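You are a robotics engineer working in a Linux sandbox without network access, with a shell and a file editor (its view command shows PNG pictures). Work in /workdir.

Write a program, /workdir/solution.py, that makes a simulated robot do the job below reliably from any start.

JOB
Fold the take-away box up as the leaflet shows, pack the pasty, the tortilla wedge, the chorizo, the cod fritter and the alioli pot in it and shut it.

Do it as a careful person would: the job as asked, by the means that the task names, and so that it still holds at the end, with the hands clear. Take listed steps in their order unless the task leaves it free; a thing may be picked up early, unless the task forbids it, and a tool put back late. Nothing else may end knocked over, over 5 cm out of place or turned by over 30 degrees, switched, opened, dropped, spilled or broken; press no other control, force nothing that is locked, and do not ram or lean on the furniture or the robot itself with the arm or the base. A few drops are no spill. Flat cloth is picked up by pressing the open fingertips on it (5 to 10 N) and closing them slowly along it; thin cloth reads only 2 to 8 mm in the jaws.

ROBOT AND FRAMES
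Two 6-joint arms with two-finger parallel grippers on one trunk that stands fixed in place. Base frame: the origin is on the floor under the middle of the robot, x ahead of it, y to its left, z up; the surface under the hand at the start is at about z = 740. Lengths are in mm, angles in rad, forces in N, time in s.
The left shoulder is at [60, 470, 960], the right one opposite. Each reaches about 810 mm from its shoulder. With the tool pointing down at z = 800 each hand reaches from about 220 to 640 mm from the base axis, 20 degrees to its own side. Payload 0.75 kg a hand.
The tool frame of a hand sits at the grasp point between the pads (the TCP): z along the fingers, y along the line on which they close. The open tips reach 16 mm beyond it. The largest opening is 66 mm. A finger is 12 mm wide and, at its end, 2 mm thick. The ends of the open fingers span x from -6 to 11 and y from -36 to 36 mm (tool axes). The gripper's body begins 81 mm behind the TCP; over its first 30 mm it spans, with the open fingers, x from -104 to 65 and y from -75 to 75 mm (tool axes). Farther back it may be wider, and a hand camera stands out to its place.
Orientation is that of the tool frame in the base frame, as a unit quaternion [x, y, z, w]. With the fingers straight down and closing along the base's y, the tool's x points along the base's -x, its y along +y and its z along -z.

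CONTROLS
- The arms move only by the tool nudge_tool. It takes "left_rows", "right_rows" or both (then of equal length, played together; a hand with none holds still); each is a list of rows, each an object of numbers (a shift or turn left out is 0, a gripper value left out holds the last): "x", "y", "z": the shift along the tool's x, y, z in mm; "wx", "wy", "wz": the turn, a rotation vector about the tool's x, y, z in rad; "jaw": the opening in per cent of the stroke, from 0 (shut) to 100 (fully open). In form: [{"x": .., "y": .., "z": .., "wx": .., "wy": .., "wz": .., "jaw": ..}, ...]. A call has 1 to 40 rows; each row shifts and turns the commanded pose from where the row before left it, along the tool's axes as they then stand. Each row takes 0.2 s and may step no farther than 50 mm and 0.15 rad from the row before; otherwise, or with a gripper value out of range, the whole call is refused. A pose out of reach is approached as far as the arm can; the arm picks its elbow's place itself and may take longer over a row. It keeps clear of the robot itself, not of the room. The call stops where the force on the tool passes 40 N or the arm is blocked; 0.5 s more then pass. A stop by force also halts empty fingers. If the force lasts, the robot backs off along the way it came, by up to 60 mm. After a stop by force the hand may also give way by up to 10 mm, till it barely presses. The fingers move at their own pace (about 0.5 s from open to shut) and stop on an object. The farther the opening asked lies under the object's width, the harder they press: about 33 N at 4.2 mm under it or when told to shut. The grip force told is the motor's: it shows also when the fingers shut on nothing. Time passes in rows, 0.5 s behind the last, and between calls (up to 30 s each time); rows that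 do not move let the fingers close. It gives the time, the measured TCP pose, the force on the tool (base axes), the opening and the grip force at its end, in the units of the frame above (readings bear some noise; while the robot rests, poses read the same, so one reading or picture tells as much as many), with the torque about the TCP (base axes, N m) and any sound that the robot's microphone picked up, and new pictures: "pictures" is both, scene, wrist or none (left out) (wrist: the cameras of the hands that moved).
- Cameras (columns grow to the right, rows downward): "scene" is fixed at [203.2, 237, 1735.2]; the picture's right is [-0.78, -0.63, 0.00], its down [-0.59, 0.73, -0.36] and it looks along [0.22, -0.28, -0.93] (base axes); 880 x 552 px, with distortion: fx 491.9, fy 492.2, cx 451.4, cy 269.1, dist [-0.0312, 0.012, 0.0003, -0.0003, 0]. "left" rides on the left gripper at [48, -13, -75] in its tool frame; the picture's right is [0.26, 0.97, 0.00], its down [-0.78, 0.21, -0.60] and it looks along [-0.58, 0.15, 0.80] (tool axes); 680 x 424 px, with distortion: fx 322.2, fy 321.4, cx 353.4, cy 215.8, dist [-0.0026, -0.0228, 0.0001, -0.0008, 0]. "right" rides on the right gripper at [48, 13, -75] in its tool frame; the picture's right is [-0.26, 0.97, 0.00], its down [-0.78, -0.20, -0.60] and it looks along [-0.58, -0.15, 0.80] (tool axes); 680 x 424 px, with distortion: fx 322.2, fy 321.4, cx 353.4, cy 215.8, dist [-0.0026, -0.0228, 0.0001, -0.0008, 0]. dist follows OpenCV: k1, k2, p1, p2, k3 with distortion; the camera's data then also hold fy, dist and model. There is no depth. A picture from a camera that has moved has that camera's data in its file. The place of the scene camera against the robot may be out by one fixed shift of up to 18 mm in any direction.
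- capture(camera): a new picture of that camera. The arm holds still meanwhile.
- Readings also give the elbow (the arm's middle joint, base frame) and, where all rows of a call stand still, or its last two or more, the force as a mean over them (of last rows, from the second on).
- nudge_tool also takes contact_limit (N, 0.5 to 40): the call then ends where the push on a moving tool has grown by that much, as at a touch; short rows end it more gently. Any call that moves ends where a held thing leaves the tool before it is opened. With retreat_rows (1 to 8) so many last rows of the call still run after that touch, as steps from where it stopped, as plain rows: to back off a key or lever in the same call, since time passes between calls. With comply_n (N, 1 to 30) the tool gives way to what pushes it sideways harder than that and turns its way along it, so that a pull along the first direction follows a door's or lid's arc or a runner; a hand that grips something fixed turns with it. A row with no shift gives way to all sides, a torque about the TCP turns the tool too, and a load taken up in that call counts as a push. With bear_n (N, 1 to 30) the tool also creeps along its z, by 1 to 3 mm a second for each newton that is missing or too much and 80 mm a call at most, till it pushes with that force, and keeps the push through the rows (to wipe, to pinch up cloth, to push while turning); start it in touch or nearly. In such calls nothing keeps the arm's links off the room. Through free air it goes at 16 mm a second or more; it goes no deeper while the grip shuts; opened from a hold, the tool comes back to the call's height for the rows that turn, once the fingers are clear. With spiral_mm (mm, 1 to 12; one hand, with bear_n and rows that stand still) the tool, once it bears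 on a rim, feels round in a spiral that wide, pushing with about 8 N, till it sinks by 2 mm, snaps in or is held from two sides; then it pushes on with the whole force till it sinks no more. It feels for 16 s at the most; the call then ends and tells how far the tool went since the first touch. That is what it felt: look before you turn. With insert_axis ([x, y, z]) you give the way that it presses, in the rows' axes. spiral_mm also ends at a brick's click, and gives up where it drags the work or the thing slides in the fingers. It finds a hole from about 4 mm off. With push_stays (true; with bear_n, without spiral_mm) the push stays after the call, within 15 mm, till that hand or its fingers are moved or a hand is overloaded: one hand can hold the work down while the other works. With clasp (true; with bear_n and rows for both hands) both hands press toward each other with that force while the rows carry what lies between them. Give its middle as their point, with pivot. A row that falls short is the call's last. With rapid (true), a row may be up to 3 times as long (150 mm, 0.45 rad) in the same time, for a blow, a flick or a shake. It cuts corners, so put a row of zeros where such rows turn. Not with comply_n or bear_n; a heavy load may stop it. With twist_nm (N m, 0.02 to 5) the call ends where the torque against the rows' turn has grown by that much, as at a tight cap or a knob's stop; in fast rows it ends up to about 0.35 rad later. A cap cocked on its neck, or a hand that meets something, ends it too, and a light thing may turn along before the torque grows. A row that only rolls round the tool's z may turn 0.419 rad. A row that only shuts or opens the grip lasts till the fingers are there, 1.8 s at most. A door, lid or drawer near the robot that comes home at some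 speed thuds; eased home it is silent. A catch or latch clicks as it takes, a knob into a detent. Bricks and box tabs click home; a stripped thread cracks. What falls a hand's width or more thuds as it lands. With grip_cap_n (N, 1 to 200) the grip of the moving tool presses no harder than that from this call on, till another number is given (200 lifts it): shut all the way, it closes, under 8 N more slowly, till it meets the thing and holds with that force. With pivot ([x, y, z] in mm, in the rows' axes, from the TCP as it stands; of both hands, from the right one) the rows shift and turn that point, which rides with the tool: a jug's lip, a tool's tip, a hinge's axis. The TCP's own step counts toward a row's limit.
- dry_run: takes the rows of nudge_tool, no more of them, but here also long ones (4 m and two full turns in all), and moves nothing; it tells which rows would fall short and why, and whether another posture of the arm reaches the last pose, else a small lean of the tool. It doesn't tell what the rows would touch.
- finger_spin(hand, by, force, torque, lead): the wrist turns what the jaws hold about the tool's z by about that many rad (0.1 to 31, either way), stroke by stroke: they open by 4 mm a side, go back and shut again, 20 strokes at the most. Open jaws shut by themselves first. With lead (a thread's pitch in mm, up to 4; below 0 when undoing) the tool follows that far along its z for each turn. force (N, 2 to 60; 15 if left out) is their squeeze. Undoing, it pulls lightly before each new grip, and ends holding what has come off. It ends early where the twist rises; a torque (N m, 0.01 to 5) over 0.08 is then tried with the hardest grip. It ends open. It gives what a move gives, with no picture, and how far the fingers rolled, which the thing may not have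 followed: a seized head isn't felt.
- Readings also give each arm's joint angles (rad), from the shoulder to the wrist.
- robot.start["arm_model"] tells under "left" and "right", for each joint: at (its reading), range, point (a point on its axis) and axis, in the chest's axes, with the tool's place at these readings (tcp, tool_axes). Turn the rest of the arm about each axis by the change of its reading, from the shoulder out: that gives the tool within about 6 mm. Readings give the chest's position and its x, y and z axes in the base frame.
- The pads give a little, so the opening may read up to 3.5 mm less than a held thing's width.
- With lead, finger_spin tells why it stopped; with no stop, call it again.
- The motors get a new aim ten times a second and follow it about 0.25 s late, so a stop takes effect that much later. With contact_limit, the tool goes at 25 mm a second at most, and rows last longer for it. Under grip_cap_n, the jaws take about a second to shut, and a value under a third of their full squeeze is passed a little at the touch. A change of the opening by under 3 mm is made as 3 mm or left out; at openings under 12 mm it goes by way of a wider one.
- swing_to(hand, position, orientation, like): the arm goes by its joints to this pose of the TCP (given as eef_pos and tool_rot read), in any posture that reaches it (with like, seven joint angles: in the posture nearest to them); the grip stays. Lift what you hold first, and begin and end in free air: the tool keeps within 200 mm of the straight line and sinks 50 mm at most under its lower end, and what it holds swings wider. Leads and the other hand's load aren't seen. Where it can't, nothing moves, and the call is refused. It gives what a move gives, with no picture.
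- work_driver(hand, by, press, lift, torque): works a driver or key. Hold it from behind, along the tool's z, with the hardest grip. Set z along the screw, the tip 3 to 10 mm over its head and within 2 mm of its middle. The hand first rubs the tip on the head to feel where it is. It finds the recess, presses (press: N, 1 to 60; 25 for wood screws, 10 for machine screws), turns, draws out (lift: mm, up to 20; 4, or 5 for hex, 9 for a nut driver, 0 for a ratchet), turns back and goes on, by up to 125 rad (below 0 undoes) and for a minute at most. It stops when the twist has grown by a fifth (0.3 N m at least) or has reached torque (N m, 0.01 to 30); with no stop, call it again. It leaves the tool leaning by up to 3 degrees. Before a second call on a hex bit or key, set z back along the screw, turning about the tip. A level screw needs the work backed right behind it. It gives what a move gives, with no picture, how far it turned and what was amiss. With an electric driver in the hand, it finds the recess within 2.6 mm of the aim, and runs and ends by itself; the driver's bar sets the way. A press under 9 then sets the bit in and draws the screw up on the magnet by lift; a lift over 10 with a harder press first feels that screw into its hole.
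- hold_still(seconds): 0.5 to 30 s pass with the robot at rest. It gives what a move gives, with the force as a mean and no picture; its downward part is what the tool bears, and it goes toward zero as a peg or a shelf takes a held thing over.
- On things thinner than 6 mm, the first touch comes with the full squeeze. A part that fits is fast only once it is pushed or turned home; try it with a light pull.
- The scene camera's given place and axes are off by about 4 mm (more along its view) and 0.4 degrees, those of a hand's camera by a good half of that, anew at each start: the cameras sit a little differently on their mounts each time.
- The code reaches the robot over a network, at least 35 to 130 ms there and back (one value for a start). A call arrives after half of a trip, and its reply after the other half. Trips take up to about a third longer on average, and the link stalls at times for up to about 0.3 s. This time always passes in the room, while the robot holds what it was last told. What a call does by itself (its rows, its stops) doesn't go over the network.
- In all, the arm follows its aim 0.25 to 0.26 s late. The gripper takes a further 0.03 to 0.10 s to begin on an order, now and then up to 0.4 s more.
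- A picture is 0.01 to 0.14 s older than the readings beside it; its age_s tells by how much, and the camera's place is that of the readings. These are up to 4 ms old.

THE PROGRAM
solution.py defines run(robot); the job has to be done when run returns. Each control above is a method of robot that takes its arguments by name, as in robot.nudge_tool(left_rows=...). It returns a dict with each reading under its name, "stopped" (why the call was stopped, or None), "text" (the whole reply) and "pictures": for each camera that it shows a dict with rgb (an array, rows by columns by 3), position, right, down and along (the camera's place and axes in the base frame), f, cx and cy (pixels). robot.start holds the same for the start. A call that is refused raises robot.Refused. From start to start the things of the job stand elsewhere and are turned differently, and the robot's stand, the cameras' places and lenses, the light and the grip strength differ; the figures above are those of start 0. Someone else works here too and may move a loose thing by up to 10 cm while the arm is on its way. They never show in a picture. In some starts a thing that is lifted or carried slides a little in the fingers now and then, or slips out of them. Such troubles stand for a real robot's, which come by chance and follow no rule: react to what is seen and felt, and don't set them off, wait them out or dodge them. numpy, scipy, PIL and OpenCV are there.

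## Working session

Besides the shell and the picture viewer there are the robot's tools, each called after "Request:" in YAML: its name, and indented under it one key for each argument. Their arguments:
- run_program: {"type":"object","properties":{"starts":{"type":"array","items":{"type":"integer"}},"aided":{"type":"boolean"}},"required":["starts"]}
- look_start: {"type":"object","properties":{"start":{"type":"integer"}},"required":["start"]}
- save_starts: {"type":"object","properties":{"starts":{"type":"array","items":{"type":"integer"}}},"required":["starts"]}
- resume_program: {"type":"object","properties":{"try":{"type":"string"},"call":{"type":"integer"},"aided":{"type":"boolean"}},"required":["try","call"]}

Start 0 reads:
t: 0.0
left_eef_pos: [284.6, 47.1, 1051.6]
left_tool_rot: [0.002, 1.0, 0.008, -0.004]
left_wrist_force: [0.0, 0.5, 0.1]
left_moment: [0.07, 0.03, -0.03]
left_finger_gap: 66.1
left_gripper_force: 0.1
left_joint angles: [1.082, 0.459, 0.0, 0.948, 0.0, 1.752, 1.079]
left_elbow: [146.8, 305.0, 1202.9]
right_eef_pos: [477.7, -366.3, 999.6]
right_tool_rot: [-0.001, 1.0, -0.002, -0.007]
right_wrist_force: [-0.1, -0.6, 0.8]
right_moment: [0.02, 0.05, 0.02]
right_finger_gap: 66.1
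right_gripper_force: 0.0
right_joint angles: [0.244, 0.262, 0.0, 1.426, 0.0, 1.468, 0.241]
right_elbow: [190.9, -436.9, 1234.0]
chest position: [0.1, -0.0, 959.9]
chest axes: [[1.0, 0.0, 0.0], [0.0, 1.0, 0.0], [0.0, 0.0, 1.0]]
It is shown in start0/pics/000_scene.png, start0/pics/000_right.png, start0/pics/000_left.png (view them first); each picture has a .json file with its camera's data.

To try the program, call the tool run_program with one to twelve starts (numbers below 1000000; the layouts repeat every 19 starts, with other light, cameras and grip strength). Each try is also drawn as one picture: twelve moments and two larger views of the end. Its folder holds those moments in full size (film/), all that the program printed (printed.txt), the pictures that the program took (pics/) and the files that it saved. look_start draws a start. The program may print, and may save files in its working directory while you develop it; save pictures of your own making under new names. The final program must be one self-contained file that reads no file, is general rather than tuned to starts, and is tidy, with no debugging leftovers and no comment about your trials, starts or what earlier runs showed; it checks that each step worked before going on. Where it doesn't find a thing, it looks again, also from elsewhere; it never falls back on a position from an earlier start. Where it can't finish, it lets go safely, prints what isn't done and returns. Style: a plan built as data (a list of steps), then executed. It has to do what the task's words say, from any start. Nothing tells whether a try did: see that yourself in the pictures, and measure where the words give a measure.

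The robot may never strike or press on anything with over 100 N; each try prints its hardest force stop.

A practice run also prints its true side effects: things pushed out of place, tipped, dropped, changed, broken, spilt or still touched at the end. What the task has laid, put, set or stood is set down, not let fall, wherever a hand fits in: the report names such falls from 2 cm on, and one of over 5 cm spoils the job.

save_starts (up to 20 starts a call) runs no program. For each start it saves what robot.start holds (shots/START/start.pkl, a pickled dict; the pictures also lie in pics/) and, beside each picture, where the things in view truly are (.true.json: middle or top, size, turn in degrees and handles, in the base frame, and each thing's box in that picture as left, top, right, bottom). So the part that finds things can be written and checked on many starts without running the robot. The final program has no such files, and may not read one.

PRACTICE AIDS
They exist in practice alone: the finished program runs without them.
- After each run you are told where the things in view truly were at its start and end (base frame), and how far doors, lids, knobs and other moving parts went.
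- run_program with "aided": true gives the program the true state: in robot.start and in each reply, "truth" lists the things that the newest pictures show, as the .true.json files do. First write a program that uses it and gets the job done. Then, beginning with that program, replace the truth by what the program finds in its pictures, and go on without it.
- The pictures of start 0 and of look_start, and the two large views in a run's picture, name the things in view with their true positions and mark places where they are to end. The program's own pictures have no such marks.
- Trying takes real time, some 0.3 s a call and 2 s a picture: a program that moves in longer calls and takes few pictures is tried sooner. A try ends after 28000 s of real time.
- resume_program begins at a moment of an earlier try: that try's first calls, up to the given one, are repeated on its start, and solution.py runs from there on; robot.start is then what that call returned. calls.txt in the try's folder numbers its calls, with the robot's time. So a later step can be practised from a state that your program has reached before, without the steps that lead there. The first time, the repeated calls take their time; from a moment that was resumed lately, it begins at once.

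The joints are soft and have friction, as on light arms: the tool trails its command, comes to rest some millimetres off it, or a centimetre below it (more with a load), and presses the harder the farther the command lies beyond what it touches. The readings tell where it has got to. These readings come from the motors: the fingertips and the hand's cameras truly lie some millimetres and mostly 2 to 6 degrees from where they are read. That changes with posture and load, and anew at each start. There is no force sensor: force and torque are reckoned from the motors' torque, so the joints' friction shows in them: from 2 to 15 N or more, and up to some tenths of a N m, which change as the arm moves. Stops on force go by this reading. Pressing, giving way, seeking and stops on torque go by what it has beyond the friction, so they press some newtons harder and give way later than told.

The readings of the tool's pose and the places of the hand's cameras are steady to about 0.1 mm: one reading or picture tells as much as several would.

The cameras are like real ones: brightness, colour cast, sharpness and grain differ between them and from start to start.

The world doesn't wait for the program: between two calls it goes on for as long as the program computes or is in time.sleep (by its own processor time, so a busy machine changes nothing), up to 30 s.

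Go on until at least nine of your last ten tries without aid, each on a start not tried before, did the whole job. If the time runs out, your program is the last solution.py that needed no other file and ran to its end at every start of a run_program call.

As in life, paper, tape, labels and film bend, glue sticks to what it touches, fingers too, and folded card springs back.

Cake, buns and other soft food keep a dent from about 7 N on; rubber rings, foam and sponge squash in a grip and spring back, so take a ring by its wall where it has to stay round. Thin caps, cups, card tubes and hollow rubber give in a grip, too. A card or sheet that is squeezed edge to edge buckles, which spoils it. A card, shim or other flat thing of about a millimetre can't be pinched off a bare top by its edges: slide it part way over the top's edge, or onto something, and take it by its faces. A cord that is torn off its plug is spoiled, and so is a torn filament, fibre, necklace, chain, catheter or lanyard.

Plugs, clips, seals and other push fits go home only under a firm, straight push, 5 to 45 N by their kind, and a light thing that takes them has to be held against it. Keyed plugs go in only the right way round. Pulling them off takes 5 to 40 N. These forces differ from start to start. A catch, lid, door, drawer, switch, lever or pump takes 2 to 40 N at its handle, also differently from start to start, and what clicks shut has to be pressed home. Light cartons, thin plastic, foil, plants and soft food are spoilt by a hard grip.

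```bash
cd /workdir; ls -laR . | head -60; nproc; free -g; python3 -V; cat start0/pics/*.json
```

```text
.:
total 16
drwxr-xr-x  4 agent agent 4096 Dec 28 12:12 .
drwxr-xr-x 22 root  root  4096 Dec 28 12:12 ..
drwxr-xr-x  2 agent agent 4096 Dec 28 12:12 pics
drwxr-xr-x  3 agent agent 4096 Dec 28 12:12 start0

./pics:
total 8
drwxr-xr-x 2 agent agent 4096 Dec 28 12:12 .
drwxr-xr-x 4 agent agent 4096 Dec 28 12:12 ..

./start0:
total 12
drwxr-xr-x 3 agent agent 4096 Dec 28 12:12 .
drwxr-xr-x 4 agent agent 4096 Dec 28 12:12 ..
drwxr-xr-x 2 agent agent 4096 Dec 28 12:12 pics

./start0/pics:
total 1404
drwxr-xr-x 2 agent agent   4096 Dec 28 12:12 .
drwxr-xr-x 3 agent agent   4096 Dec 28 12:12 ..
-rw-r--r-- 1 agent agent    274 Jan  1  1970 000_left.json
-rw-r--r-- 1 agent agent 442823 Jan  1  1970 000_left.png
-rw-r--r-- 1 agent agent    277 Jan  1  1970 000_right.json
-rw-r--r-- 1 agent agent 322958 Jan  1  1970 000_right.png
-rw-r--r-- 1 agent agent    273 Jan  1  1970 000_scene.json
-rw-r--r-- 1 agent agent 643321 Jan  1  1970 000_scene.png
2
               total        used        free      shared  buff/cache   available
Mem:               3           0           3           0           0           3
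Swap:              0           0           0
Python 3.13.15
{"position": [237.5, 33.5, 1126.0], "right": [-0.2536, 0.9671, 0.0175], "down": [0.7808, 0.1939, 0.5938], "along": [0.571, 0.1642, -0.8044], "f": 322.2, "cx": 353.4, "cy": 215.8, "fy": 321.4, "dist": [-0.0026, -0.0228, 0.0001, -0.0008, 0], "model": "radial", "age_s": 0.049}{"position": [431.9, -353.6, 1075.0], "right": [0.2525, 0.9675, -0.0072], "down": [0.7841, -0.2003, 0.5874], "along": [0.567, -0.154, -0.8093], "f": 322.2, "cx": 353.4, "cy": 215.8, "fy": 321.4, "dist": [-0.0026, -0.0228, 0.0001, -0.0008, 0], "model": "radial", "age_s": 0.028}{"position": [203.2, 237.0, 1735.2], "right": [-0.7782, -0.628, 0.0], "down": [-0.5865, 0.7269, -0.3573], "along": [0.2244, -0.2781, -0.934], "f": 491.9, "cx": 451.4, "cy": 269.1, "fy": 492.2, "dist": [-0.0312, 0.012, 0.0003, -0.0003, 0], "model": "radial", "age_s": 0.043}
```

View /workdir/start0/pics/000_scene.png

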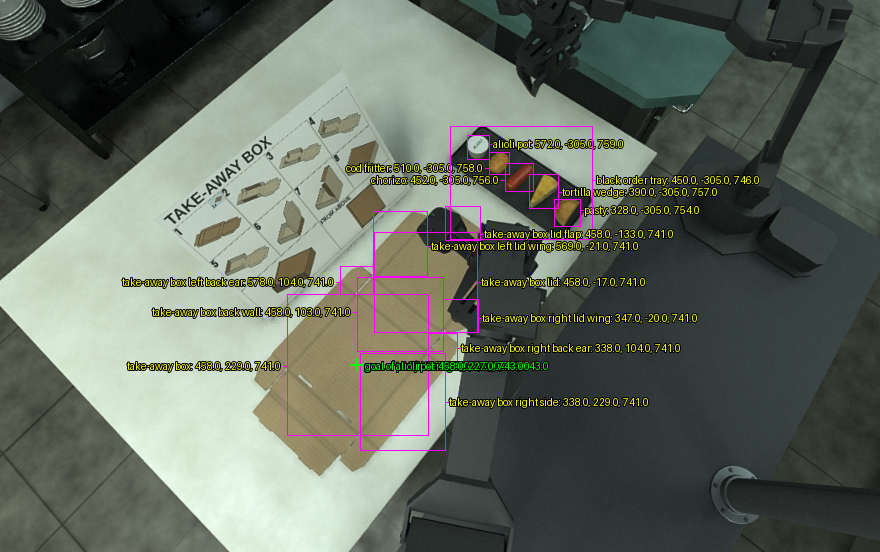

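View /workdir/start0/pics/000_right.png

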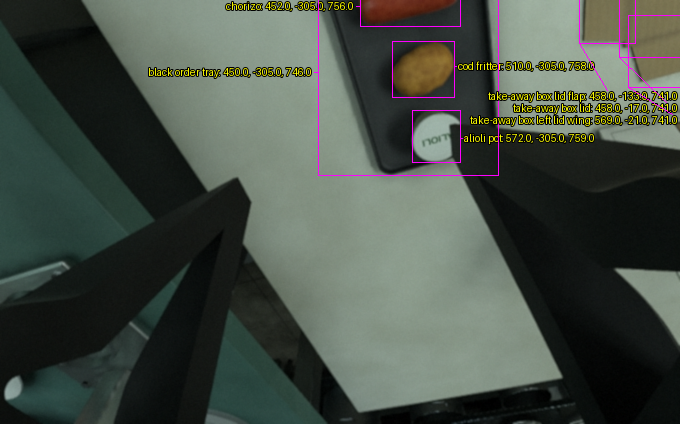

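View /workdir/start0/pics/000_left.png

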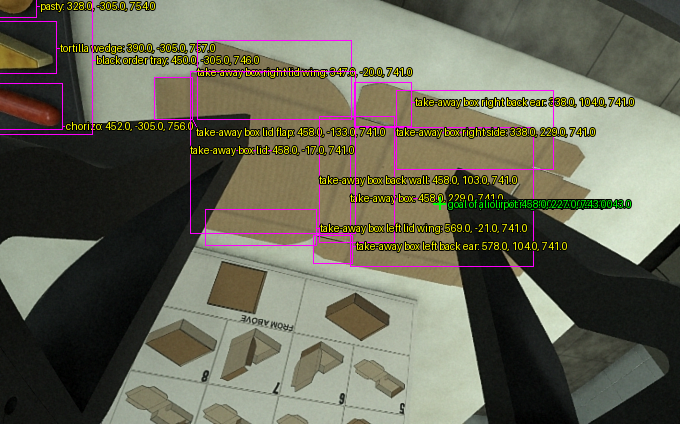

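Request:
save_starts:
  starts: [0,1,2,3,4,5,6,7,8,9,10,11,12,13,14,15,16,17,18]

```text
shots/0: start.pkl, pics/000_scene.true.json, pics/000_right.true.json, pics/000_left.true.json
shots/1: start.pkl, pics/000_scene.true.json, pics/000_right.true.json, pics/000_left.true.json
shots/2: start.pkl, pics/000_scene.true.json, pics/000_right.true.json, pics/000_left.true.json
shots/3: start.pkl, pics/000_scene.true.json, pics/000_right.true.json, pics/000_left.true.json
shots/4: start.pkl, pics/000_scene.true.json, pics/000_right.true.json, pics/000_left.true.json
shots/5: start.pkl, pics/000_scene.true.json, pics/000_right.true.json, pics/000_left.true.json
shots/6: start.pkl, pics/000_scene.true.json, pics/000_right.true.json, pics/000_left.true.json
shots/7: start.pkl, pics/000_scene.true.json, pics/000_right.true.json, pics/000_left.true.json
shots/8: start.pkl, pics/000_scene.true.json, pics/000_right.true.json, pics/000_left.true.json
shots/9: start.pkl, pics/000_scene.true.json, pics/000_right.true.json, pics/000_left.true.json
shots/10: start.pkl, pics/000_scene.true.json, pics/000_right.true.json, pics/000_left.true.json
shots/11: start.pkl, pics/000_scene.true.json, pics/000_right.true.json, pics/000_left.true.json
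shots/12: start.pkl, pics/000_scene.true.json, pics/000_right.true.json, pics/000_left.true.json
shots/13: start.pkl, pics/000_scene.true.json, pics/000_right.true.json, pics/000_left.true.json
shots/14: start.pkl, pics/000_scene.true.json, pics/000_right.true.json, pics/000_left.true.json
shots/15: start.pkl, pics/000_scene.true.json, pics/000_right.true.json, pics/000_left.true.json
shots/16: start.pkl, pics/000_scene.true.json, pics/000_right.true.json, pics/000_left.true.json
shots/17: start.pkl, pics/000_scene.true.json, pics/000_right.true.json, pics/000_left.true.json
shots/18: start.pkl, pics/000_scene.true.json, pics/000_right.true.json, pics/000_left.true.json
```

```bash
cd /workdir; ls -la shots/0 shots/0/pics; cat shots/0/pics/000_scene.true.json; echo; python3 -c "
import pickle
d=pickle.load(open('shots/0/start.pkl','rb'))
for k,v in d.items():
    if k=='pictures':
        for c,p in v.items(): print(c,{a:(b.shape if hasattr(b,'shape') and b.ndim==3 else b) for a,b in p.items()})
    else: print(k,':',v)
"; pip list 2>/dev/null
```

```text
shots/0:
total 3132
drwxr-xr-x  3 agent agent    4096 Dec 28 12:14 .
drwxr-xr-x 21 agent agent    4096 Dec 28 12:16 ..
drwxr-xr-x  2 agent agent    4096 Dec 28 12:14 pics
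-rw-r--r--  1 agent agent 3192190 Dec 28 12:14 start.pkl

shots/0/pics:
total 1408
drwxr-xr-x 2 agent agent   4096 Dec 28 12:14 .
drwxr-xr-x 3 agent agent   4096 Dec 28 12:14 ..
-rw-r--r-- 1 agent agent    274 Jan  1  1970 000_left.json
-rw-r--r-- 1 agent agent 436015 Jan  1  1970 000_left.png
-rw-r--r-- 1 agent agent   3150 Jan  1  1970 000_left.true.json
-rw-r--r-- 1 agent agent    277 Jan  1  1970 000_right.json
-rw-r--r-- 1 agent agent 323799 Jan  1  1970 000_right.png
-rw-r--r-- 1 agent agent   2983 Jan  1  1970 000_right.true.json
-rw-r--r-- 1 agent agent    273 Jan  1  1970 000_scene.json
-rw-r--r-- 1 agent agent 639138 Jan  1  1970 000_scene.png
-rw-r--r-- 1 agent agent   3222 Jan  1  1970 000_scene.true.json
{"time_s": 0.0, "things": [{"name": "take-away box", "centre": [458.0, 229.0, 741.0], "size": [193.0, 203.0, 3.0], "yaw": 180.0, "tilt": 0, "foot_top_z": [740.0, 743.0], "box": [287, 294, 428, 435]}, {"name": "pasty", "centre": [328.0, -305.0, 754.0], "size": [72.0, 39.0, 20.0], "yaw": -86.0, "tilt": 0, "foot_top_z": [744.0, 764.0], "box": [554, 199, 580, 226]}, {"name": "take-away box inside", "top": [458.0, 227.0, 743.0], "size": [166.0, 166.0], "yaw": 180.0}, {"name": "tortilla wedge", "centre": [390.0, -305.0, 757.0], "size": [79.0, 40.0, 26.0], "yaw": -90.0, "tilt": 0, "foot_top_z": [744.0, 770.0], "box": [529, 174, 558, 208]}, {"name": "chorizo", "centre": [452.0, -305.0, 756.0], "size": [80.0, 27.0, 24.0], "yaw": -96.0, "tilt": 0, "foot_top_z": [744.0, 768.0], "box": [505, 163, 533, 191]}, {"name": "cod fritter", "centre": [510.0, -305.0, 758.0], "size": [56.0, 41.0, 28.0], "yaw": -82.0, "tilt": 0, "foot_top_z": [744.0, 772.0], "box": [489, 152, 509, 174]}, {"name": "alioli pot", "centre": [572.0, -305.0, 759.0], "size": [49.0, 49.0, 31.0], "yaw": -90.0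, "tilt": 0, "foot_top_z": [744.0, 775.0], "box": [467, 135, 489, 159]}, {"name": "black order tray", "centre": [450.0, -305.0, 746.0], "size": [130.0, 320.0, 12.0], "yaw": -90.0, "tilt": 0, "foot_top_z": [740.0, 752.0], "box": [450, 126, 592, 239]}, {"name": "take-away box right back ear", "centre": [338.0, 104.0, 741.0], "handles": [[342.0, 84.0, 741.0]], "moves": "turns", "axis": [-1.0, 0.0, 0.0], "pivot": [337.0, 131.0, 741.0], "now": 0.0, "shut_open": [90.0, 0.0], "box": [428, 333, 457, 367]}, {"name": "take-away box right lid wing", "centre": [347.0, -20.0, 741.0], "handles": [[334.0, -31.0, 741.0]], "moves": "turns", "axis": [0.0, 1.0, 0.0], "pivot": [366.0, -17.0, 741.0], "now": 0.0, "shut_open": [90.0, 0.0], "box": [443, 299, 478, 332]}, {"name": "take-away box lid flap", "centre": [458.0, -133.0, 741.0], "handles": [[458.0, -145.0, 741.0]], "moves": "turns", "axis": [-1.0, 0.0, 0.0], "pivot": [458.0, -113.0, 741.0], "now": 0.0, "shut_open": [90.0, 0.0], "box": [445, 206, 480, 240]}, {"name": "take-away box back wall", "centre": [458.0, 103.0, 741.0], "moves": "turns", "axis": [-1.0, 0.0, 0.0], "pivot": [458.0, 128.0, 741.0], "now": -0.0, "shut_open": [90.0, 0.0], "box": [357, 277, 443, 351]}, {"name": "take-away box lid", "centre": [458.0, -17.0, 741.0], "moves": "turns", "axis": [-1.0, 0.0, 0.0], "pivot": [458.0, 80.0, 741.0], "now": 0.0, "shut_open": [90.0, 0.0], "box": [374, 232, 477, 332]}, {"name": "take-away box right side", "centre": [338.0, 229.0, 741.0], "moves": "turns", "axis": [0.0, 1.0, 0.0], "pivot": [362.0, 229.0, 741.0], "now": 0.0, "shut_open": [90.0, 0.0], "box": [360, 353, 445, 450]}, {"name": "take-away box left lid wing", "centre": [569.0, -21.0, 741.0], "handles": [[582.0, -31.0, 741.0]], "moves": "turns", "axis": [0.0, -1.0, 0.0], "pivot":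 [550.0, -17.0, 741.0], "now": 0.0, "shut_open": [90.0, 0.0], "box": [373, 211, 427, 276]}, {"name": "take-away box left back ear", "centre": [578.0, 104.0, 741.0], "handles": [[569.0, 83.0, 741.0]], "moves": "turns", "axis": [-1.0, 0.0, 0.0], "pivot": [579.0, 131.0, 741.0], "now": 0.0, "shut_open": [90.0, 0.0], "box": [340, 266, 373, 294]}]}
stopped : None
text : t: 0.0
left_eef_pos: [284.6, 47.1, 1051.6]
left_tool_rot: [0.002, 1.0, 0.008, -0.004]
left_wrist_force: [0.0, 0.5, 0.1]
left_moment: [0.07, 0.03, -0.03]
left_finger_gap: 66.1
left_gripper_force: 0.1
left_joint angles: [1.082, 0.459, 0.0, 0.948, 0.0, 1.752, 1.079]
left_elbow: [146.8, 305.0, 1202.9]
right_eef_pos: [477.7, -366.3, 999.6]
right_tool_rot: [-0.001, 1.0, -0.002, -0.007]
right_wrist_force: [-0.1, -0.6, 0.8]
right_moment: [0.02, 0.05, 0.02]
right_finger_gap: 66.1
right_gripper_force: 0.0
right_joint angles: [0.244, 0.262, 0.0, 1.426, 0.0, 1.468, 0.241]
right_elbow: [190.9, -436.9, 1234.0]
chest position: [0.1, -0.0, 959.9]
chest axes: [[1.0, 0.0, 0.0], [0.0, 1.0, 0.0], [0.0, 0.0, 1.0]]
t : 0.0
left_eef_pos : [284.6, 47.1, 1051.6]
left_tool_rot : [0.002, 1.0, 0.008, -0.004]
left_wrist_force : [0.0, 0.5, 0.1]
left_moment : [0.07, 0.03, -0.03]
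left_finger_gap : 66.1
left_gripper_force : 0.1
left_joint angles : [1.082, 0.459, 0.0, 0.948, 0.0, 1.752, 1.079]
left_elbow : [146.8, 305.0, 1202.9]
right_eef_pos : [477.7, -366.3, 999.6]
right_tool_rot : [-0.001, 1.0, -0.002, -0.007]
right_wrist_force : [-0.1, -0.6, 0.8]
right_moment : [0.02, 0.05, 0.02]
right_finger_gap : 66.1
right_gripper_force : 0.0
right_joint angles : [0.244, 0.262, 0.0, 1.426, 0.0, 1.468, 0.241]
right_elbow : [190.9, -436.9, 1234.0]
chest position : [0.1, -0.0, 959.9]
chest axes : [[1.0, 0.0, 0.0], [0.0, 1.0, 0.0], [0.0, 0.0, 1.0]]
scene {'position': array([ 203.2,  237. , 1735.2]), 'right': array([-0.7782, -0.628 ,  0.    ]), 'down': array([-0.5865,  0.7269, -0.3573]), 'along': array([ 0.2244, -0.2781, -0.934 ]), 'f': 491.9, 'cx': 451.4, 'cy': 269.1, 'fy': 492.2, 'dist': array([-0.0312,  0.012 ,  0.0003, -0.0003,  0.    ]), 'model': 'radial', 'age_s': 0.043, 'rgb': (552, 880, 3)}
right {'position': array([ 431.9, -353.6, 1075. ]), 'right': array([ 0.2525,  0.9675, -0.0072]), 'down': array([ 0.7841, -0.2003,  0.5874]), 'along': array([ 0.567 , -0.154 , -0.8093]), 'f': 322.2, 'cx': 353.4, 'cy': 215.8, 'fy': 321.4, 'dist': array([-0.0026, -0.0228,  0.0001, -0.0008,  0.    ]), 'model': 'radial', 'age_s': 0.028, 'rgb': (424, 680, 3)}
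left {'position': array([ 237.5,   33.5, 1126. ]), 'right': array([-0.2536,  0.9671,  0.0175]), 'down': array([0.7808, 0.1939, 0.5938]), 'along': array([ 0.571 ,  0.1642, -0.8044]), 'f': 322.2, 'cx': 353.4, 'cy': 215.8, 'fy': 321.4, 'dist': array([-0.0026, -0.0228,  0.0001, -0.0008,  0.    ]), 'model': 'radial', 'age_s': 0.049, 'rgb': (424, 680, 3)}
arm_model : {'left': {'at': [1.08245, 0.4592, 0.0, 0.94824, 0.00017, 1.75196, 1.07809], 'range': [[-3.05433, 3.05433], [-1.81514, 1.22173], [0.0, 0.0], [0.03491, 3.10669], [-3.05433, 3.05433], [-1.8326, 2.19911], [-3.05433, 3.05433]], 'point': [[60.0, 470.0, -48.0], [60.0, 470.0, 0.0], [60.0, 470.0, 0.0], [147.4, 305.4, 242.5], [240.0, 131.2, 275.0], [286.3, 44.0, 291.3], [285.5, 45.7, 186.6]], 'axis': [[0.0, 0.0, -1.0], [0.8831, 0.4692, 0.0], [0.0, 0.0, 0.0], [0.8831, 0.4692, 0.0], [-0.463, 0.8713, -0.1626], [0.8831, 0.4692, -0.0001], [0.0085, -0.0157, 0.9998]], 'slides': [False, False, False, False, False, False, False], 'tcp': [284.7, 47.2, 91.6], 'tool_axes': [[-1.0, 0.0035, 0.0077], [0.0036, 0.9999, 0.0157], [-0.0077, 0.0157, -0.9998]]}, 'right': {'at': [0.24365, 0.2625, 0.0, 1.42576, -0.00087, 1.468, 0.24068], 'range': [[-3.05433, 3.05433], [-1.81514, 1.22173], [0.0, 0.0], [0.03491, 3.10669], [-3.05433, 3.05433], [-1.8326, 2.19911], [-3.05433, 3.05433]], 'point': [[60.0, -470.0, -48.1], [60.0, -470.0, 0.0], [60.0, -470.0, 0.0], [191.4, -437.3, 274.3], [384.1, -389.4, 250.8], [480.5, -365.5, 239.1], [479.0, -365.9, 134.4]], 'axis': [[0.0, 0.0, 1.0], [-0.2413, 0.9705, 0.0], [0.0, 0.0, 0.0], [-0.2413, 0.9705, 0.0], [0.9638, 0.2396, -0.1172], [-0.2414, 0.9704, -0.0008], [-0.0141, -0.0043, -0.9999]], 'slides': [False, False, False, False, False, False, False], 'tcp': [477.8, -366.3, 39.4], 'tool_axes': [[-0.9999, -0.0022, 0.0133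], [-0.0023, 1.0, -0.0043], [-0.0133, -0.0043, -0.9999]]}}
```

```bash
cd /workdir; mkdir -p view; python3 -c "
from PIL import Image
im=Image.open('shots/0/pics/000_scene.png')
im.crop((150,50,620,490)).resize((1410,1320),Image.LANCZOS).save('view/a.png')
W=Image.new('RGB',(880*2,552*3))
for i in range(6):
    W.paste(Image.open(f'shots/{i+1}/pics/000_scene.png'),((i%2)*880,(i//2)*552))
W.save('view/b.png')
"; cat shots/0/pics/000_left.true.json | head -c 600; python3 - <<'E'
import json
for s in range(19):
    d=json.load(open(f'shots/{s}/pics/000_scene.true.json'))
    T={t['name']:t for t in d['things']}
    b=T.get('take-away box'); tr=T.get('black order tray')
    print(s,b['centre'],b['size'],b['yaw'],'tray',tr['centre'],tr['yaw'], len(T))
E
```

```text
{"time_s": 0.0, "things": [{"name": "take-away box", "centre": [458.0, 229.0, 741.0], "size": [193.0, 203.0, 3.0], "yaw": 180.0, "tilt": 0, "foot_top_z": [740.0, 743.0], "box": [350, 127, 533, 266]}, {"name": "pasty", "centre": [328.0, -305.0, 754.0], "size": [72.0, 39.0, 20.0], "yaw": -86.0, "tilt": 0, "foot_top_z": [744.0, 764.0], "box": [-4, -11, 36, 17]}, {"name": "take-away box inside", "top": [458.0, 227.0, 743.0], "size": [166.0, 166.0], "yaw": 180.0}, {"name": "tortilla wedge", "centre": [390.0, -305.0, 757.0], "size": [79.0, 40.0, 26.0], "yaw": -90.0, "tilt": 0, "foot_top_z": [744.0, 0 [458.0, 229.0, 741.0] [193.0, 203.0, 3.0] 180.0 tray [450.0, -305.0, 746.0] -90.0 16
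1 [506.0, 265.0, 741.0] [193.0, 203.0, 3.0] 179.0 tray [500.0, -255.0, 746.0] -90.0 15
2 [539.0, 314.0, 741.0] [193.0, 203.0, 3.0] 167.0 tray [500.0, -205.0, 746.0] -90.0 14
3 [505.0, 277.0, 741.0] [193.0, 203.0, 3.0] 177.0 tray [500.0, -255.0, 746.0] -90.0 16
4 [473.0, 336.0, 741.0] [193.0, 203.0, 3.0] 178.0 tray [450.0, -205.0, 746.0] -90.0 16
5 [429.0, 267.0, 741.0] [193.0, 203.0, 3.0] -179.0 tray [400.0, -255.0, 746.0] -90.0 16
6 [506.0, 285.0, 741.0] [193.0, 203.0, 3.0] 178.0 tray [500.0, -255.0, 746.0] -90.0 15
7 [505.0, 225.0, 741.0] [193.0, 203.0, 3.0] 166.0 tray [450.0, -305.0, 746.0] -90.0 16
8 [466.0, 279.0, 741.0] [193.0, 203.0, 3.0] -174.0 tray [400.0, -255.0, 746.0] -90.0 16
9 [500.0, 295.0, 741.0] [193.0, 203.0, 3.0] 180.0 tray [500.0, -205.0, 746.0] -90.0 16
10 [499.0, 334.0, 741.0] [193.0, 203.0, 3.0] 171.0 tray [450.0, -205.0, 746.0] -90.0 16
11 [477.0, 214.0, 741.0] [193.0, 203.0, 3.0] 169.0 tray [450.0, -305.0, 746.0] -90.0 16
12 [494.0, 290.0, 741.0] [193.0, 203.0, 3.0] 179.0 tray [450.0, -255.0, 746.0] -90.0 16
13 [492.0, 364.0, 741.0] [193.0, 203.0, 3.0] -175.0 tray [450.0, -155.0, 746.0] -90.0 16
14 [438.0, 315.0, 741.0] [193.0, 203.0, 3.0] 177.0 tray [400.0, -205.0, 746.0] -90.0 16
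15 [536.0, 232.0, 741.0] [193.0, 203.0, 3.0] 171.0 tray [500.0, -305.0, 746.0] -90.0 16
16 [419.0, 214.0, 741.0] [193.0, 203.0, 3.0] 169.0 tray [400.0, -305.0, 746.0] -90.0 16
17 [506.0, 209.0, 741.0] [193.0, 203.0, 3.0] -179.0 tray [450.0, -305.0, 746.0] -90.0 16
18 [491.0, 247.0, 741.0] [193.0, 203.0, 3.0] -178.0 tray [450.0, -255.0, 746.0] -90.0 16
```

View /workdir/view/a.png

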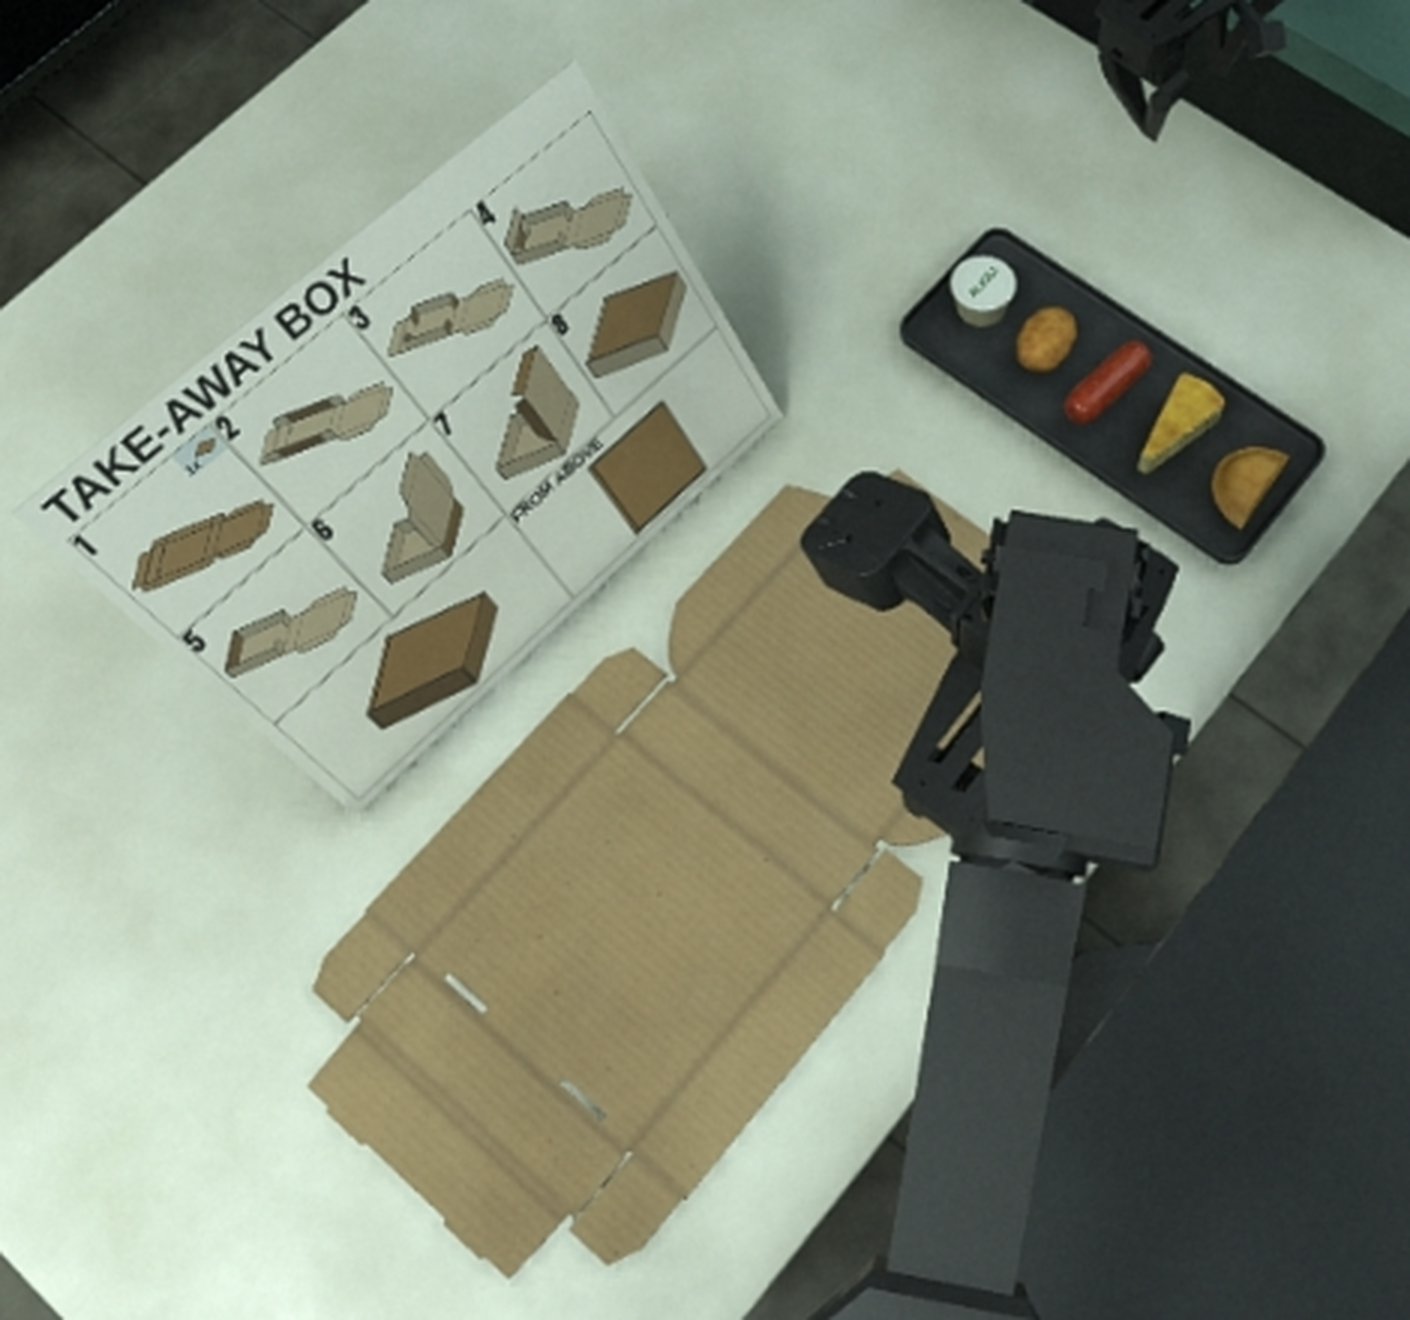

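View /workdir/view/b.png

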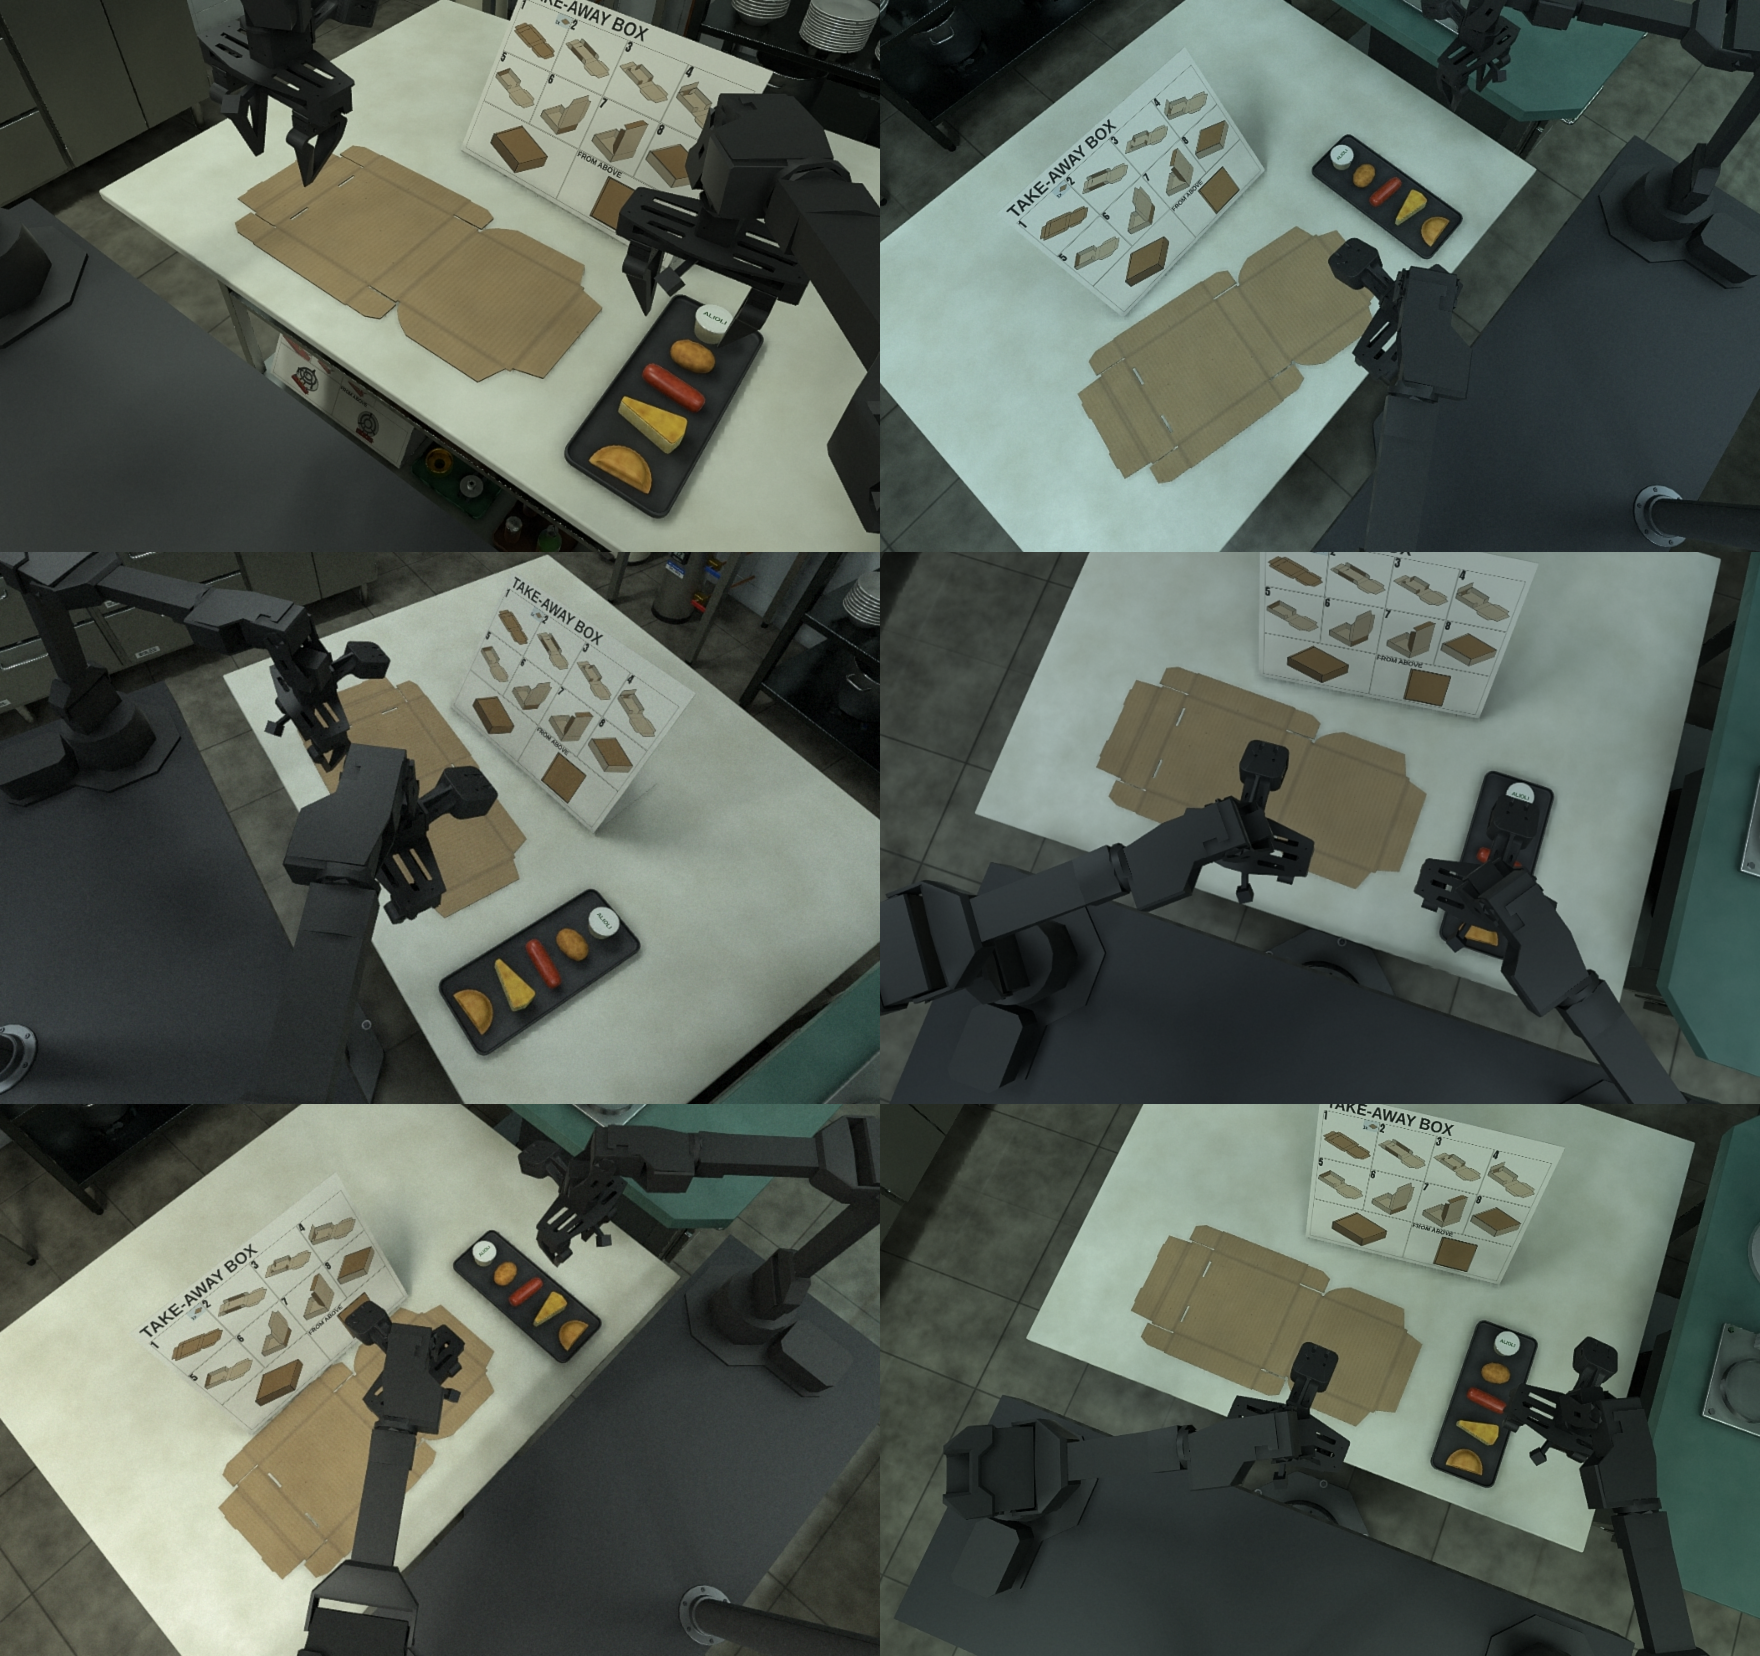

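```bash
cd /workdir; python3 - <<'E'
import json,glob,pickle,numpy as np
seen={}
for s in range(19):
  for c in ['scene','left','right']:
    d=json.load(open(f'shots/{s}/pics/000_{c}.true.json'))
    for t in d['things']:
        seen.setdefault(t['name'],[]).append((s,c,t))
for k,v in seen.items():
    print(k,len(v),v[0])
for s in range(19):
    d=pickle.load(open(f'shots/{s}/start.pkl','rb'))
    p=d['pictures']['scene']
    print(s,p['position'],p['along'],p['f'],p['rgb'].shape,d['pictures']['left']['f'],d['pictures']['left']['rgb'].shape,d['left_eef_pos'],d['right_eef_pos'],d['chest position'],d['arm_model']['left']['point'][1])
E
```

```text
take-away box 57 (0, 'scene', {'name': 'take-away box', 'centre': [458.0, 229.0, 741.0], 'size': [193.0, 203.0, 3.0], 'yaw': 180.0, 'tilt': 0, 'foot_top_z': [740.0, 743.0], 'box': [287, 294, 428, 435]})
pasty 57 (0, 'scene', {'name': 'pasty', 'centre': [328.0, -305.0, 754.0], 'size': [72.0, 39.0, 20.0], 'yaw': -86.0, 'tilt': 0, 'foot_top_z': [744.0, 764.0], 'box': [554, 199, 580, 226]})
take-away box inside 57 (0, 'scene', {'name': 'take-away box inside', 'top': [458.0, 227.0, 743.0], 'size': [166.0, 166.0], 'yaw': 180.0})
tortilla wedge 57 (0, 'scene', {'name': 'tortilla wedge', 'centre': [390.0, -305.0, 757.0], 'size': [79.0, 40.0, 26.0], 'yaw': -90.0, 'tilt': 0, 'foot_top_z': [744.0, 770.0], 'box': [529, 174, 558, 208]})
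chorizo 57 (0, 'scene', {'name': 'chorizo', 'centre': [452.0, -305.0, 756.0], 'size': [80.0, 27.0, 24.0], 'yaw': -96.0, 'tilt': 0, 'foot_top_z': [744.0, 768.0], 'box': [505, 163, 533, 191]})
cod fritter 57 (0, 'scene', {'name': 'cod fritter', 'centre': [510.0, -305.0, 758.0], 'size': [56.0, 41.0, 28.0], 'yaw': -82.0, 'tilt': 0, 'foot_top_z': [744.0, 772.0], 'box': [489, 152, 509, 174]})
alioli pot 57 (0, 'scene', {'name': 'alioli pot', 'centre': [572.0, -305.0, 759.0], 'size': [49.0, 49.0, 31.0], 'yaw': -90.0, 'tilt': 0, 'foot_top_z': [744.0, 775.0], 'box': [467, 135, 489, 159]})
black order tray 57 (0, 'scene', {'name': 'black order tray', 'centre': [450.0, -305.0, 746.0], 'size': [130.0, 320.0, 12.0], 'yaw': -90.0, 'tilt': 0, 'foot_top_z': [740.0, 752.0], 'box': [450, 126, 592, 239]})
take-away box right back ear 57 (0, 'scene', {'name': 'take-away box right back ear', 'centre': [338.0, 104.0, 741.0], 'handles': [[342.0, 84.0, 741.0]], 'moves': 'turns', 'axis': [-1.0, 0.0, 0.0], 'pivot': [337.0, 131.0, 741.0], 'now': 0.0, 'shut_open': [90.0, 0.0], 'box': [428, 333, 457, 367]})
take-away box right lid wing 57 (0, 'scene', {'name': 'take-away box right lid wing', 'centre': [347.0, -20.0, 741.0], 'handles': [[334.0, -31.0, 741.0]], 'moves': 'turns', 'axis': [0.0, 1.0, 0.0], 'pivot': [366.0, -17.0, 741.0], 'now': 0.0, 'shut_open': [90.0, 0.0], 'box': [443, 299, 478, 332]})
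take-away box lid flap 57 (0, 'scene', {'name': 'take-away box lid flap', 'centre': [458.0, -133.0, 741.0], 'handles': [[458.0, -145.0, 741.0]], 'moves': 'turns', 'axis': [-1.0, 0.0, 0.0], 'pivot': [458.0, -113.0, 741.0], 'now': 0.0, 'shut_open': [90.0, 0.0], 'box': [445, 206, 480, 240]})
take-away box back wall 57 (0, 'scene', {'name': 'take-away box back wall', 'centre': [458.0, 103.0, 741.0], 'moves': 'turns', 'axis': [-1.0, 0.0, 0.0], 'pivot': [458.0, 128.0, 741.0], 'now': -0.0, 'shut_open': [90.0, 0.0], 'box': [357, 277, 443, 351]})
take-away box lid 57 (0, 'scene', {'name': 'take-away box lid', 'centre': [458.0, -17.0, 741.0], 'moves': 'turns', 'axis': [-1.0, 0.0, 0.0], 'pivot': [458.0, 80.0, 741.0], 'now': 0.0, 'shut_open': [90.0, 0.0], 'box': [374, 232, 477, 332]})
take-away box right side 57 (0, 'scene', {'name': 'take-away box right side', 'centre': [338.0, 229.0, 741.0], 'moves': 'turns', 'axis': [0.0, 1.0, 0.0], 'pivot': [362.0, 229.0, 741.0], 'now': 0.0, 'shut_open': [90.0, 0.0], 'box': [360, 353, 445, 450]})
take-away box left lid wing 48 (0, 'scene', {'name': 'take-away box left lid wing', 'centre': [569.0, -21.0, 741.0], 'handles': [[582.0, -31.0, 741.0]], 'moves': 'turns', 'axis': [0.0, -1.0, 0.0], 'pivot': [550.0, -17.0, 741.0], 'now': 0.0, 'shut_open': [90.0, 0.0], 'box': [373, 211, 427, 276]})
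take-away box left back ear 45 (0, 'scene', {'name': 'take-away box left back ear', 'centre': [578.0, 104.0, 741.0], 'handles': [[569.0, 83.0, 741.0]], 'moves': 'turns', 'axis': [-1.0, 0.0, 0.0], 'pivot': [579.0, 131.0, 741.0], 'now': 0.0, 'shut_open': [90.0, 0.0], 'box': [340, 266, 373, 294]})
take-away box right front ear 6 (8, 'scene', {'name': 'take-away box right front ear', 'centre': [333.0, 393.0, 741.0], 'handles': [[335.0, 416.0, 741.0]], 'moves': 'turns', 'axis': [0.99, 0.1, 0.0], 'pivot': [335.0, 364.0, 741.0], 'now': -0.0, 'shut_open': [90.0, 0.0], 'box': [351, 171, 374, 194]})
burger press plunger 3 (10, 'scene', {'name': 'burger press plunger', 'centre': [610.0, -620.0, 1042.0], 'moves': 'slides', 'axis': [0.0, 0.0, -1.0], 'now': -0.0, 'shut_open': [0.0, 85.0], 'box': [858, 160, 907, 227]})
0 [ 203.2  237.  1735.2] [ 0.2244 -0.2781 -0.934 ] 491.9 (552, 880, 3) 322.2 (424, 680, 3) [284.6, 47.1, 1051.6] [477.7, -366.3, 999.6] [0.1, -0.0, 959.9] [60.0, 470.0, 0.0]
1 [ -39.6 -314.5 1457.3] [ 0.5544  0.4214 -0.7177] 667.5 (552, 880, 3) 322.2 (424, 680, 3) [268.3, 106.6, 1075.5] [394.3, -257.1, 994.6] [0.1, -0.1, 960.0] [60.0, 470.0, 0.0]
2 [ 227.4  288.4 1755.3] [ 0.2328 -0.2702 -0.9342] 534.3 (552, 880, 3) 322.2 (424, 680, 3) [266.9, 110.1, 1064.1] [446.3, -307.4, 1020.6] [-0.1, -0.1, 959.9] [60.0, 470.0, 0.0]
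3 [ 226.2 -407.7 1601.9] [ 0.2902  0.4664 -0.8356] 540.9 (552, 880, 3) 322.2 (424, 680, 3) [336.0, 106.9, 1014.8] [317.7, -153.6, 1054.4] [0.2, -0.1, 960.0] [60.0, 470.0, 0.0]
4 [ 260.9   52.8 1786.7] [ 0.1643  0.053  -0.985 ] 584.4 (552, 880, 3) 322.2 (424, 680, 3) [312.1, 165.4, 1042.0] [334.4, -111.8, 1045.1] [0.0, 0.0, 960.2] [60.0, 470.0, 0.0]
5 [ 174.8  199.9 1755. ] [ 0.2097 -0.2138 -0.9541] 527.3 (552, 880, 3) 322.2 (424, 680, 3) [341.6, 86.8, 998.3] [343.7, -236.7, 1029.7] [-0.1, -0.1, 960.2] [60.0, 470.0, 0.0]
6 [ 264.7  -11.8 1802.6] [ 0.1694  0.0653 -0.9834] 524.4 (552, 880, 3) 322.2 (424, 680, 3) [283.7, 52.4, 1058.0] [425.9, -271.7, 1016.5] [-0.2, -0.0, 960.2] [60.0, 470.0, 0.0]
7 [ 221.2  131.7 1776.2] [ 0.2068 -0.2106 -0.9554] 560.0 (552, 880, 3) 322.2 (424, 680, 3) [286.3, 32.6, 1047.1] [359.6, -291.8, 1016.0] [-0.0, -0.1, 960.0] [60.0, 470.0, 0.0]
8 [ 288.3 -489.4 1575.1] [ 0.17    0.562  -0.8095] 521.0 (552, 880, 3) 322.2 (424, 680, 3) [329.9, 124.6, 1022.1] [336.5, -247.8, 1068.7] [0.0, -0.0, 960.2] [60.0, 470.0, 0.0]
9 [ 124.1  718.4 1431.1] [ 0.4251 -0.6189 -0.6605] 526.6 (552, 880, 3) 322.2 (424, 680, 3) [336.7, 105.3, 1036.5] [368.9, -194.2, 996.7] [-0.1, 0.0, 960.0] [60.0, 470.0, 0.0]
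10 [ 190.1  -40.5 1802.4] [ 0.1831  0.0438 -0.9821] 577.3 (552, 880, 3) 322.2 (424, 680, 3) [281.7, 61.2, 1048.6] [383.3, -260.4, 1073.8] [-0.0, -0.1, 960.2] [60.0, 470.0, 0.0]
11 [ 219.3  253.2 1741.7] [ 0.1967 -0.303  -0.9325] 496.7 (552, 880, 3) 322.2 (424, 680, 3) [348.9, 48.5, 1005.1] [408.6, -321.4, 1062.6] [0.1, 0.1, 960.0] [60.0, 470.0, 0.0]
12 [ 225.8  308.  1741.3] [ 0.1977 -0.2939 -0.9352] 489.2 (552, 880, 3) 322.2 (424, 680, 3) [337.4, 104.1, 1005.7] [419.7, -241.8, 967.6] [-0.1, 0.3, 960.0] [60.0, 470.0, 0.0]
13 [ 141.   521.5 2038.4] [ 0.2208 -0.3018 -0.9274] 676.0 (552, 880, 3) 322.2 (424, 680, 3) [325.2, 136.6, 1032.2] [278.9, -72.7, 1046.8] [-0.1, 0.1, 959.9] [60.0, 470.0, 0.0]
14 [ 347.3  780.6 1482. ] [ 0.0716 -0.6829 -0.727 ] 484.1 (552, 880, 3) 322.2 (424, 680, 3) [329.3, 127.5, 1033.6] [320.6, -146.8, 1014.9] [0.2, -0.1, 960.0] [60.0, 470.0, 0.0]
15 [ 211.1  223.1 2084.1] [ 0.2235 -0.1931 -0.9554] 727.5 (552, 880, 3) 322.2 (424, 680, 3) [345.6, 67.6, 1036.4] [467.9, -313.8, 988.1] [-0.1, -0.0, 959.9] [60.0, 470.0, 0.0]
16 [  -2.  -374.5 1592.3] [ 0.3853  0.3401 -0.8578] 727.5 (552, 880, 3) 322.2 (424, 680, 3) [348.7, 51.2, 1033.8] [435.8, -373.3, 983.4] [-0.0, -0.0, 959.9] [60.0, 470.0, 0.0]
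17 [ 270.3  252.4 1719.8] [ 0.1862 -0.2964 -0.9367] 484.9 (552, 880, 3) 322.2 (424, 680, 3) [346.4, 63.2, 965.2] [351.3, -226.1, 1056.4] [0.1, 0.1, 960.2] [60.0, 470.0, 0.0]
18 [ 149.8  125.8 2102.2] [ 0.2539 -0.1088 -0.9611] 727.5 (552, 880, 3) 322.2 (424, 680, 3) [343.6, 79.2, 1040.2] [422.3, -310.2, 967.5] [0.2, 0.1, 960.0] [60.0, 470.0, 0.0]
```

Request:
look_start:
  start: 1

```text
t: 0.0
left_eef_pos: [268.3, 106.6, 1075.5]
left_tool_rot: [0.002, 1.0, 0.006, -0.005]
left_wrist_force: [0.4, -1.0, 0.3]
left_moment: [0.01, -0.01, 0.0]
left_finger_gap: 66.0
left_gripper_force: 0.0
left_joint angles: [1.049, 0.222, 0.0, 1.229, 0.003, 1.707, 1.045]
left_elbow: [121.9, 362.2, 1240.0]
right_eef_pos: [394.3, -257.1, 994.6]
right_tool_rot: [-0.002, 1.0, -0.003, -0.005]
right_wrist_force: [-0.2, 0.3, 0.5]
right_moment: [0.0, 0.02, -0.03]
right_finger_gap: 66.0
right_gripper_force: 0.1
right_joint angles: [0.567, 0.15, 0.0, 1.599, 0.0, 1.407, 0.564]
right_elbow: [147.9, -413.9, 1248.2]
chest position: [0.1, -0.1, 960.0]
chest axes: [[1.0, 0.0, 0.0], [0.0, 1.0, 0.0], [0.0, 0.0, 1.0]]
pictures: runs/002_start1/pics/000_scene.png, runs/002_start1/pics/000_right.png, runs/002_start1/pics/000_left.png
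```

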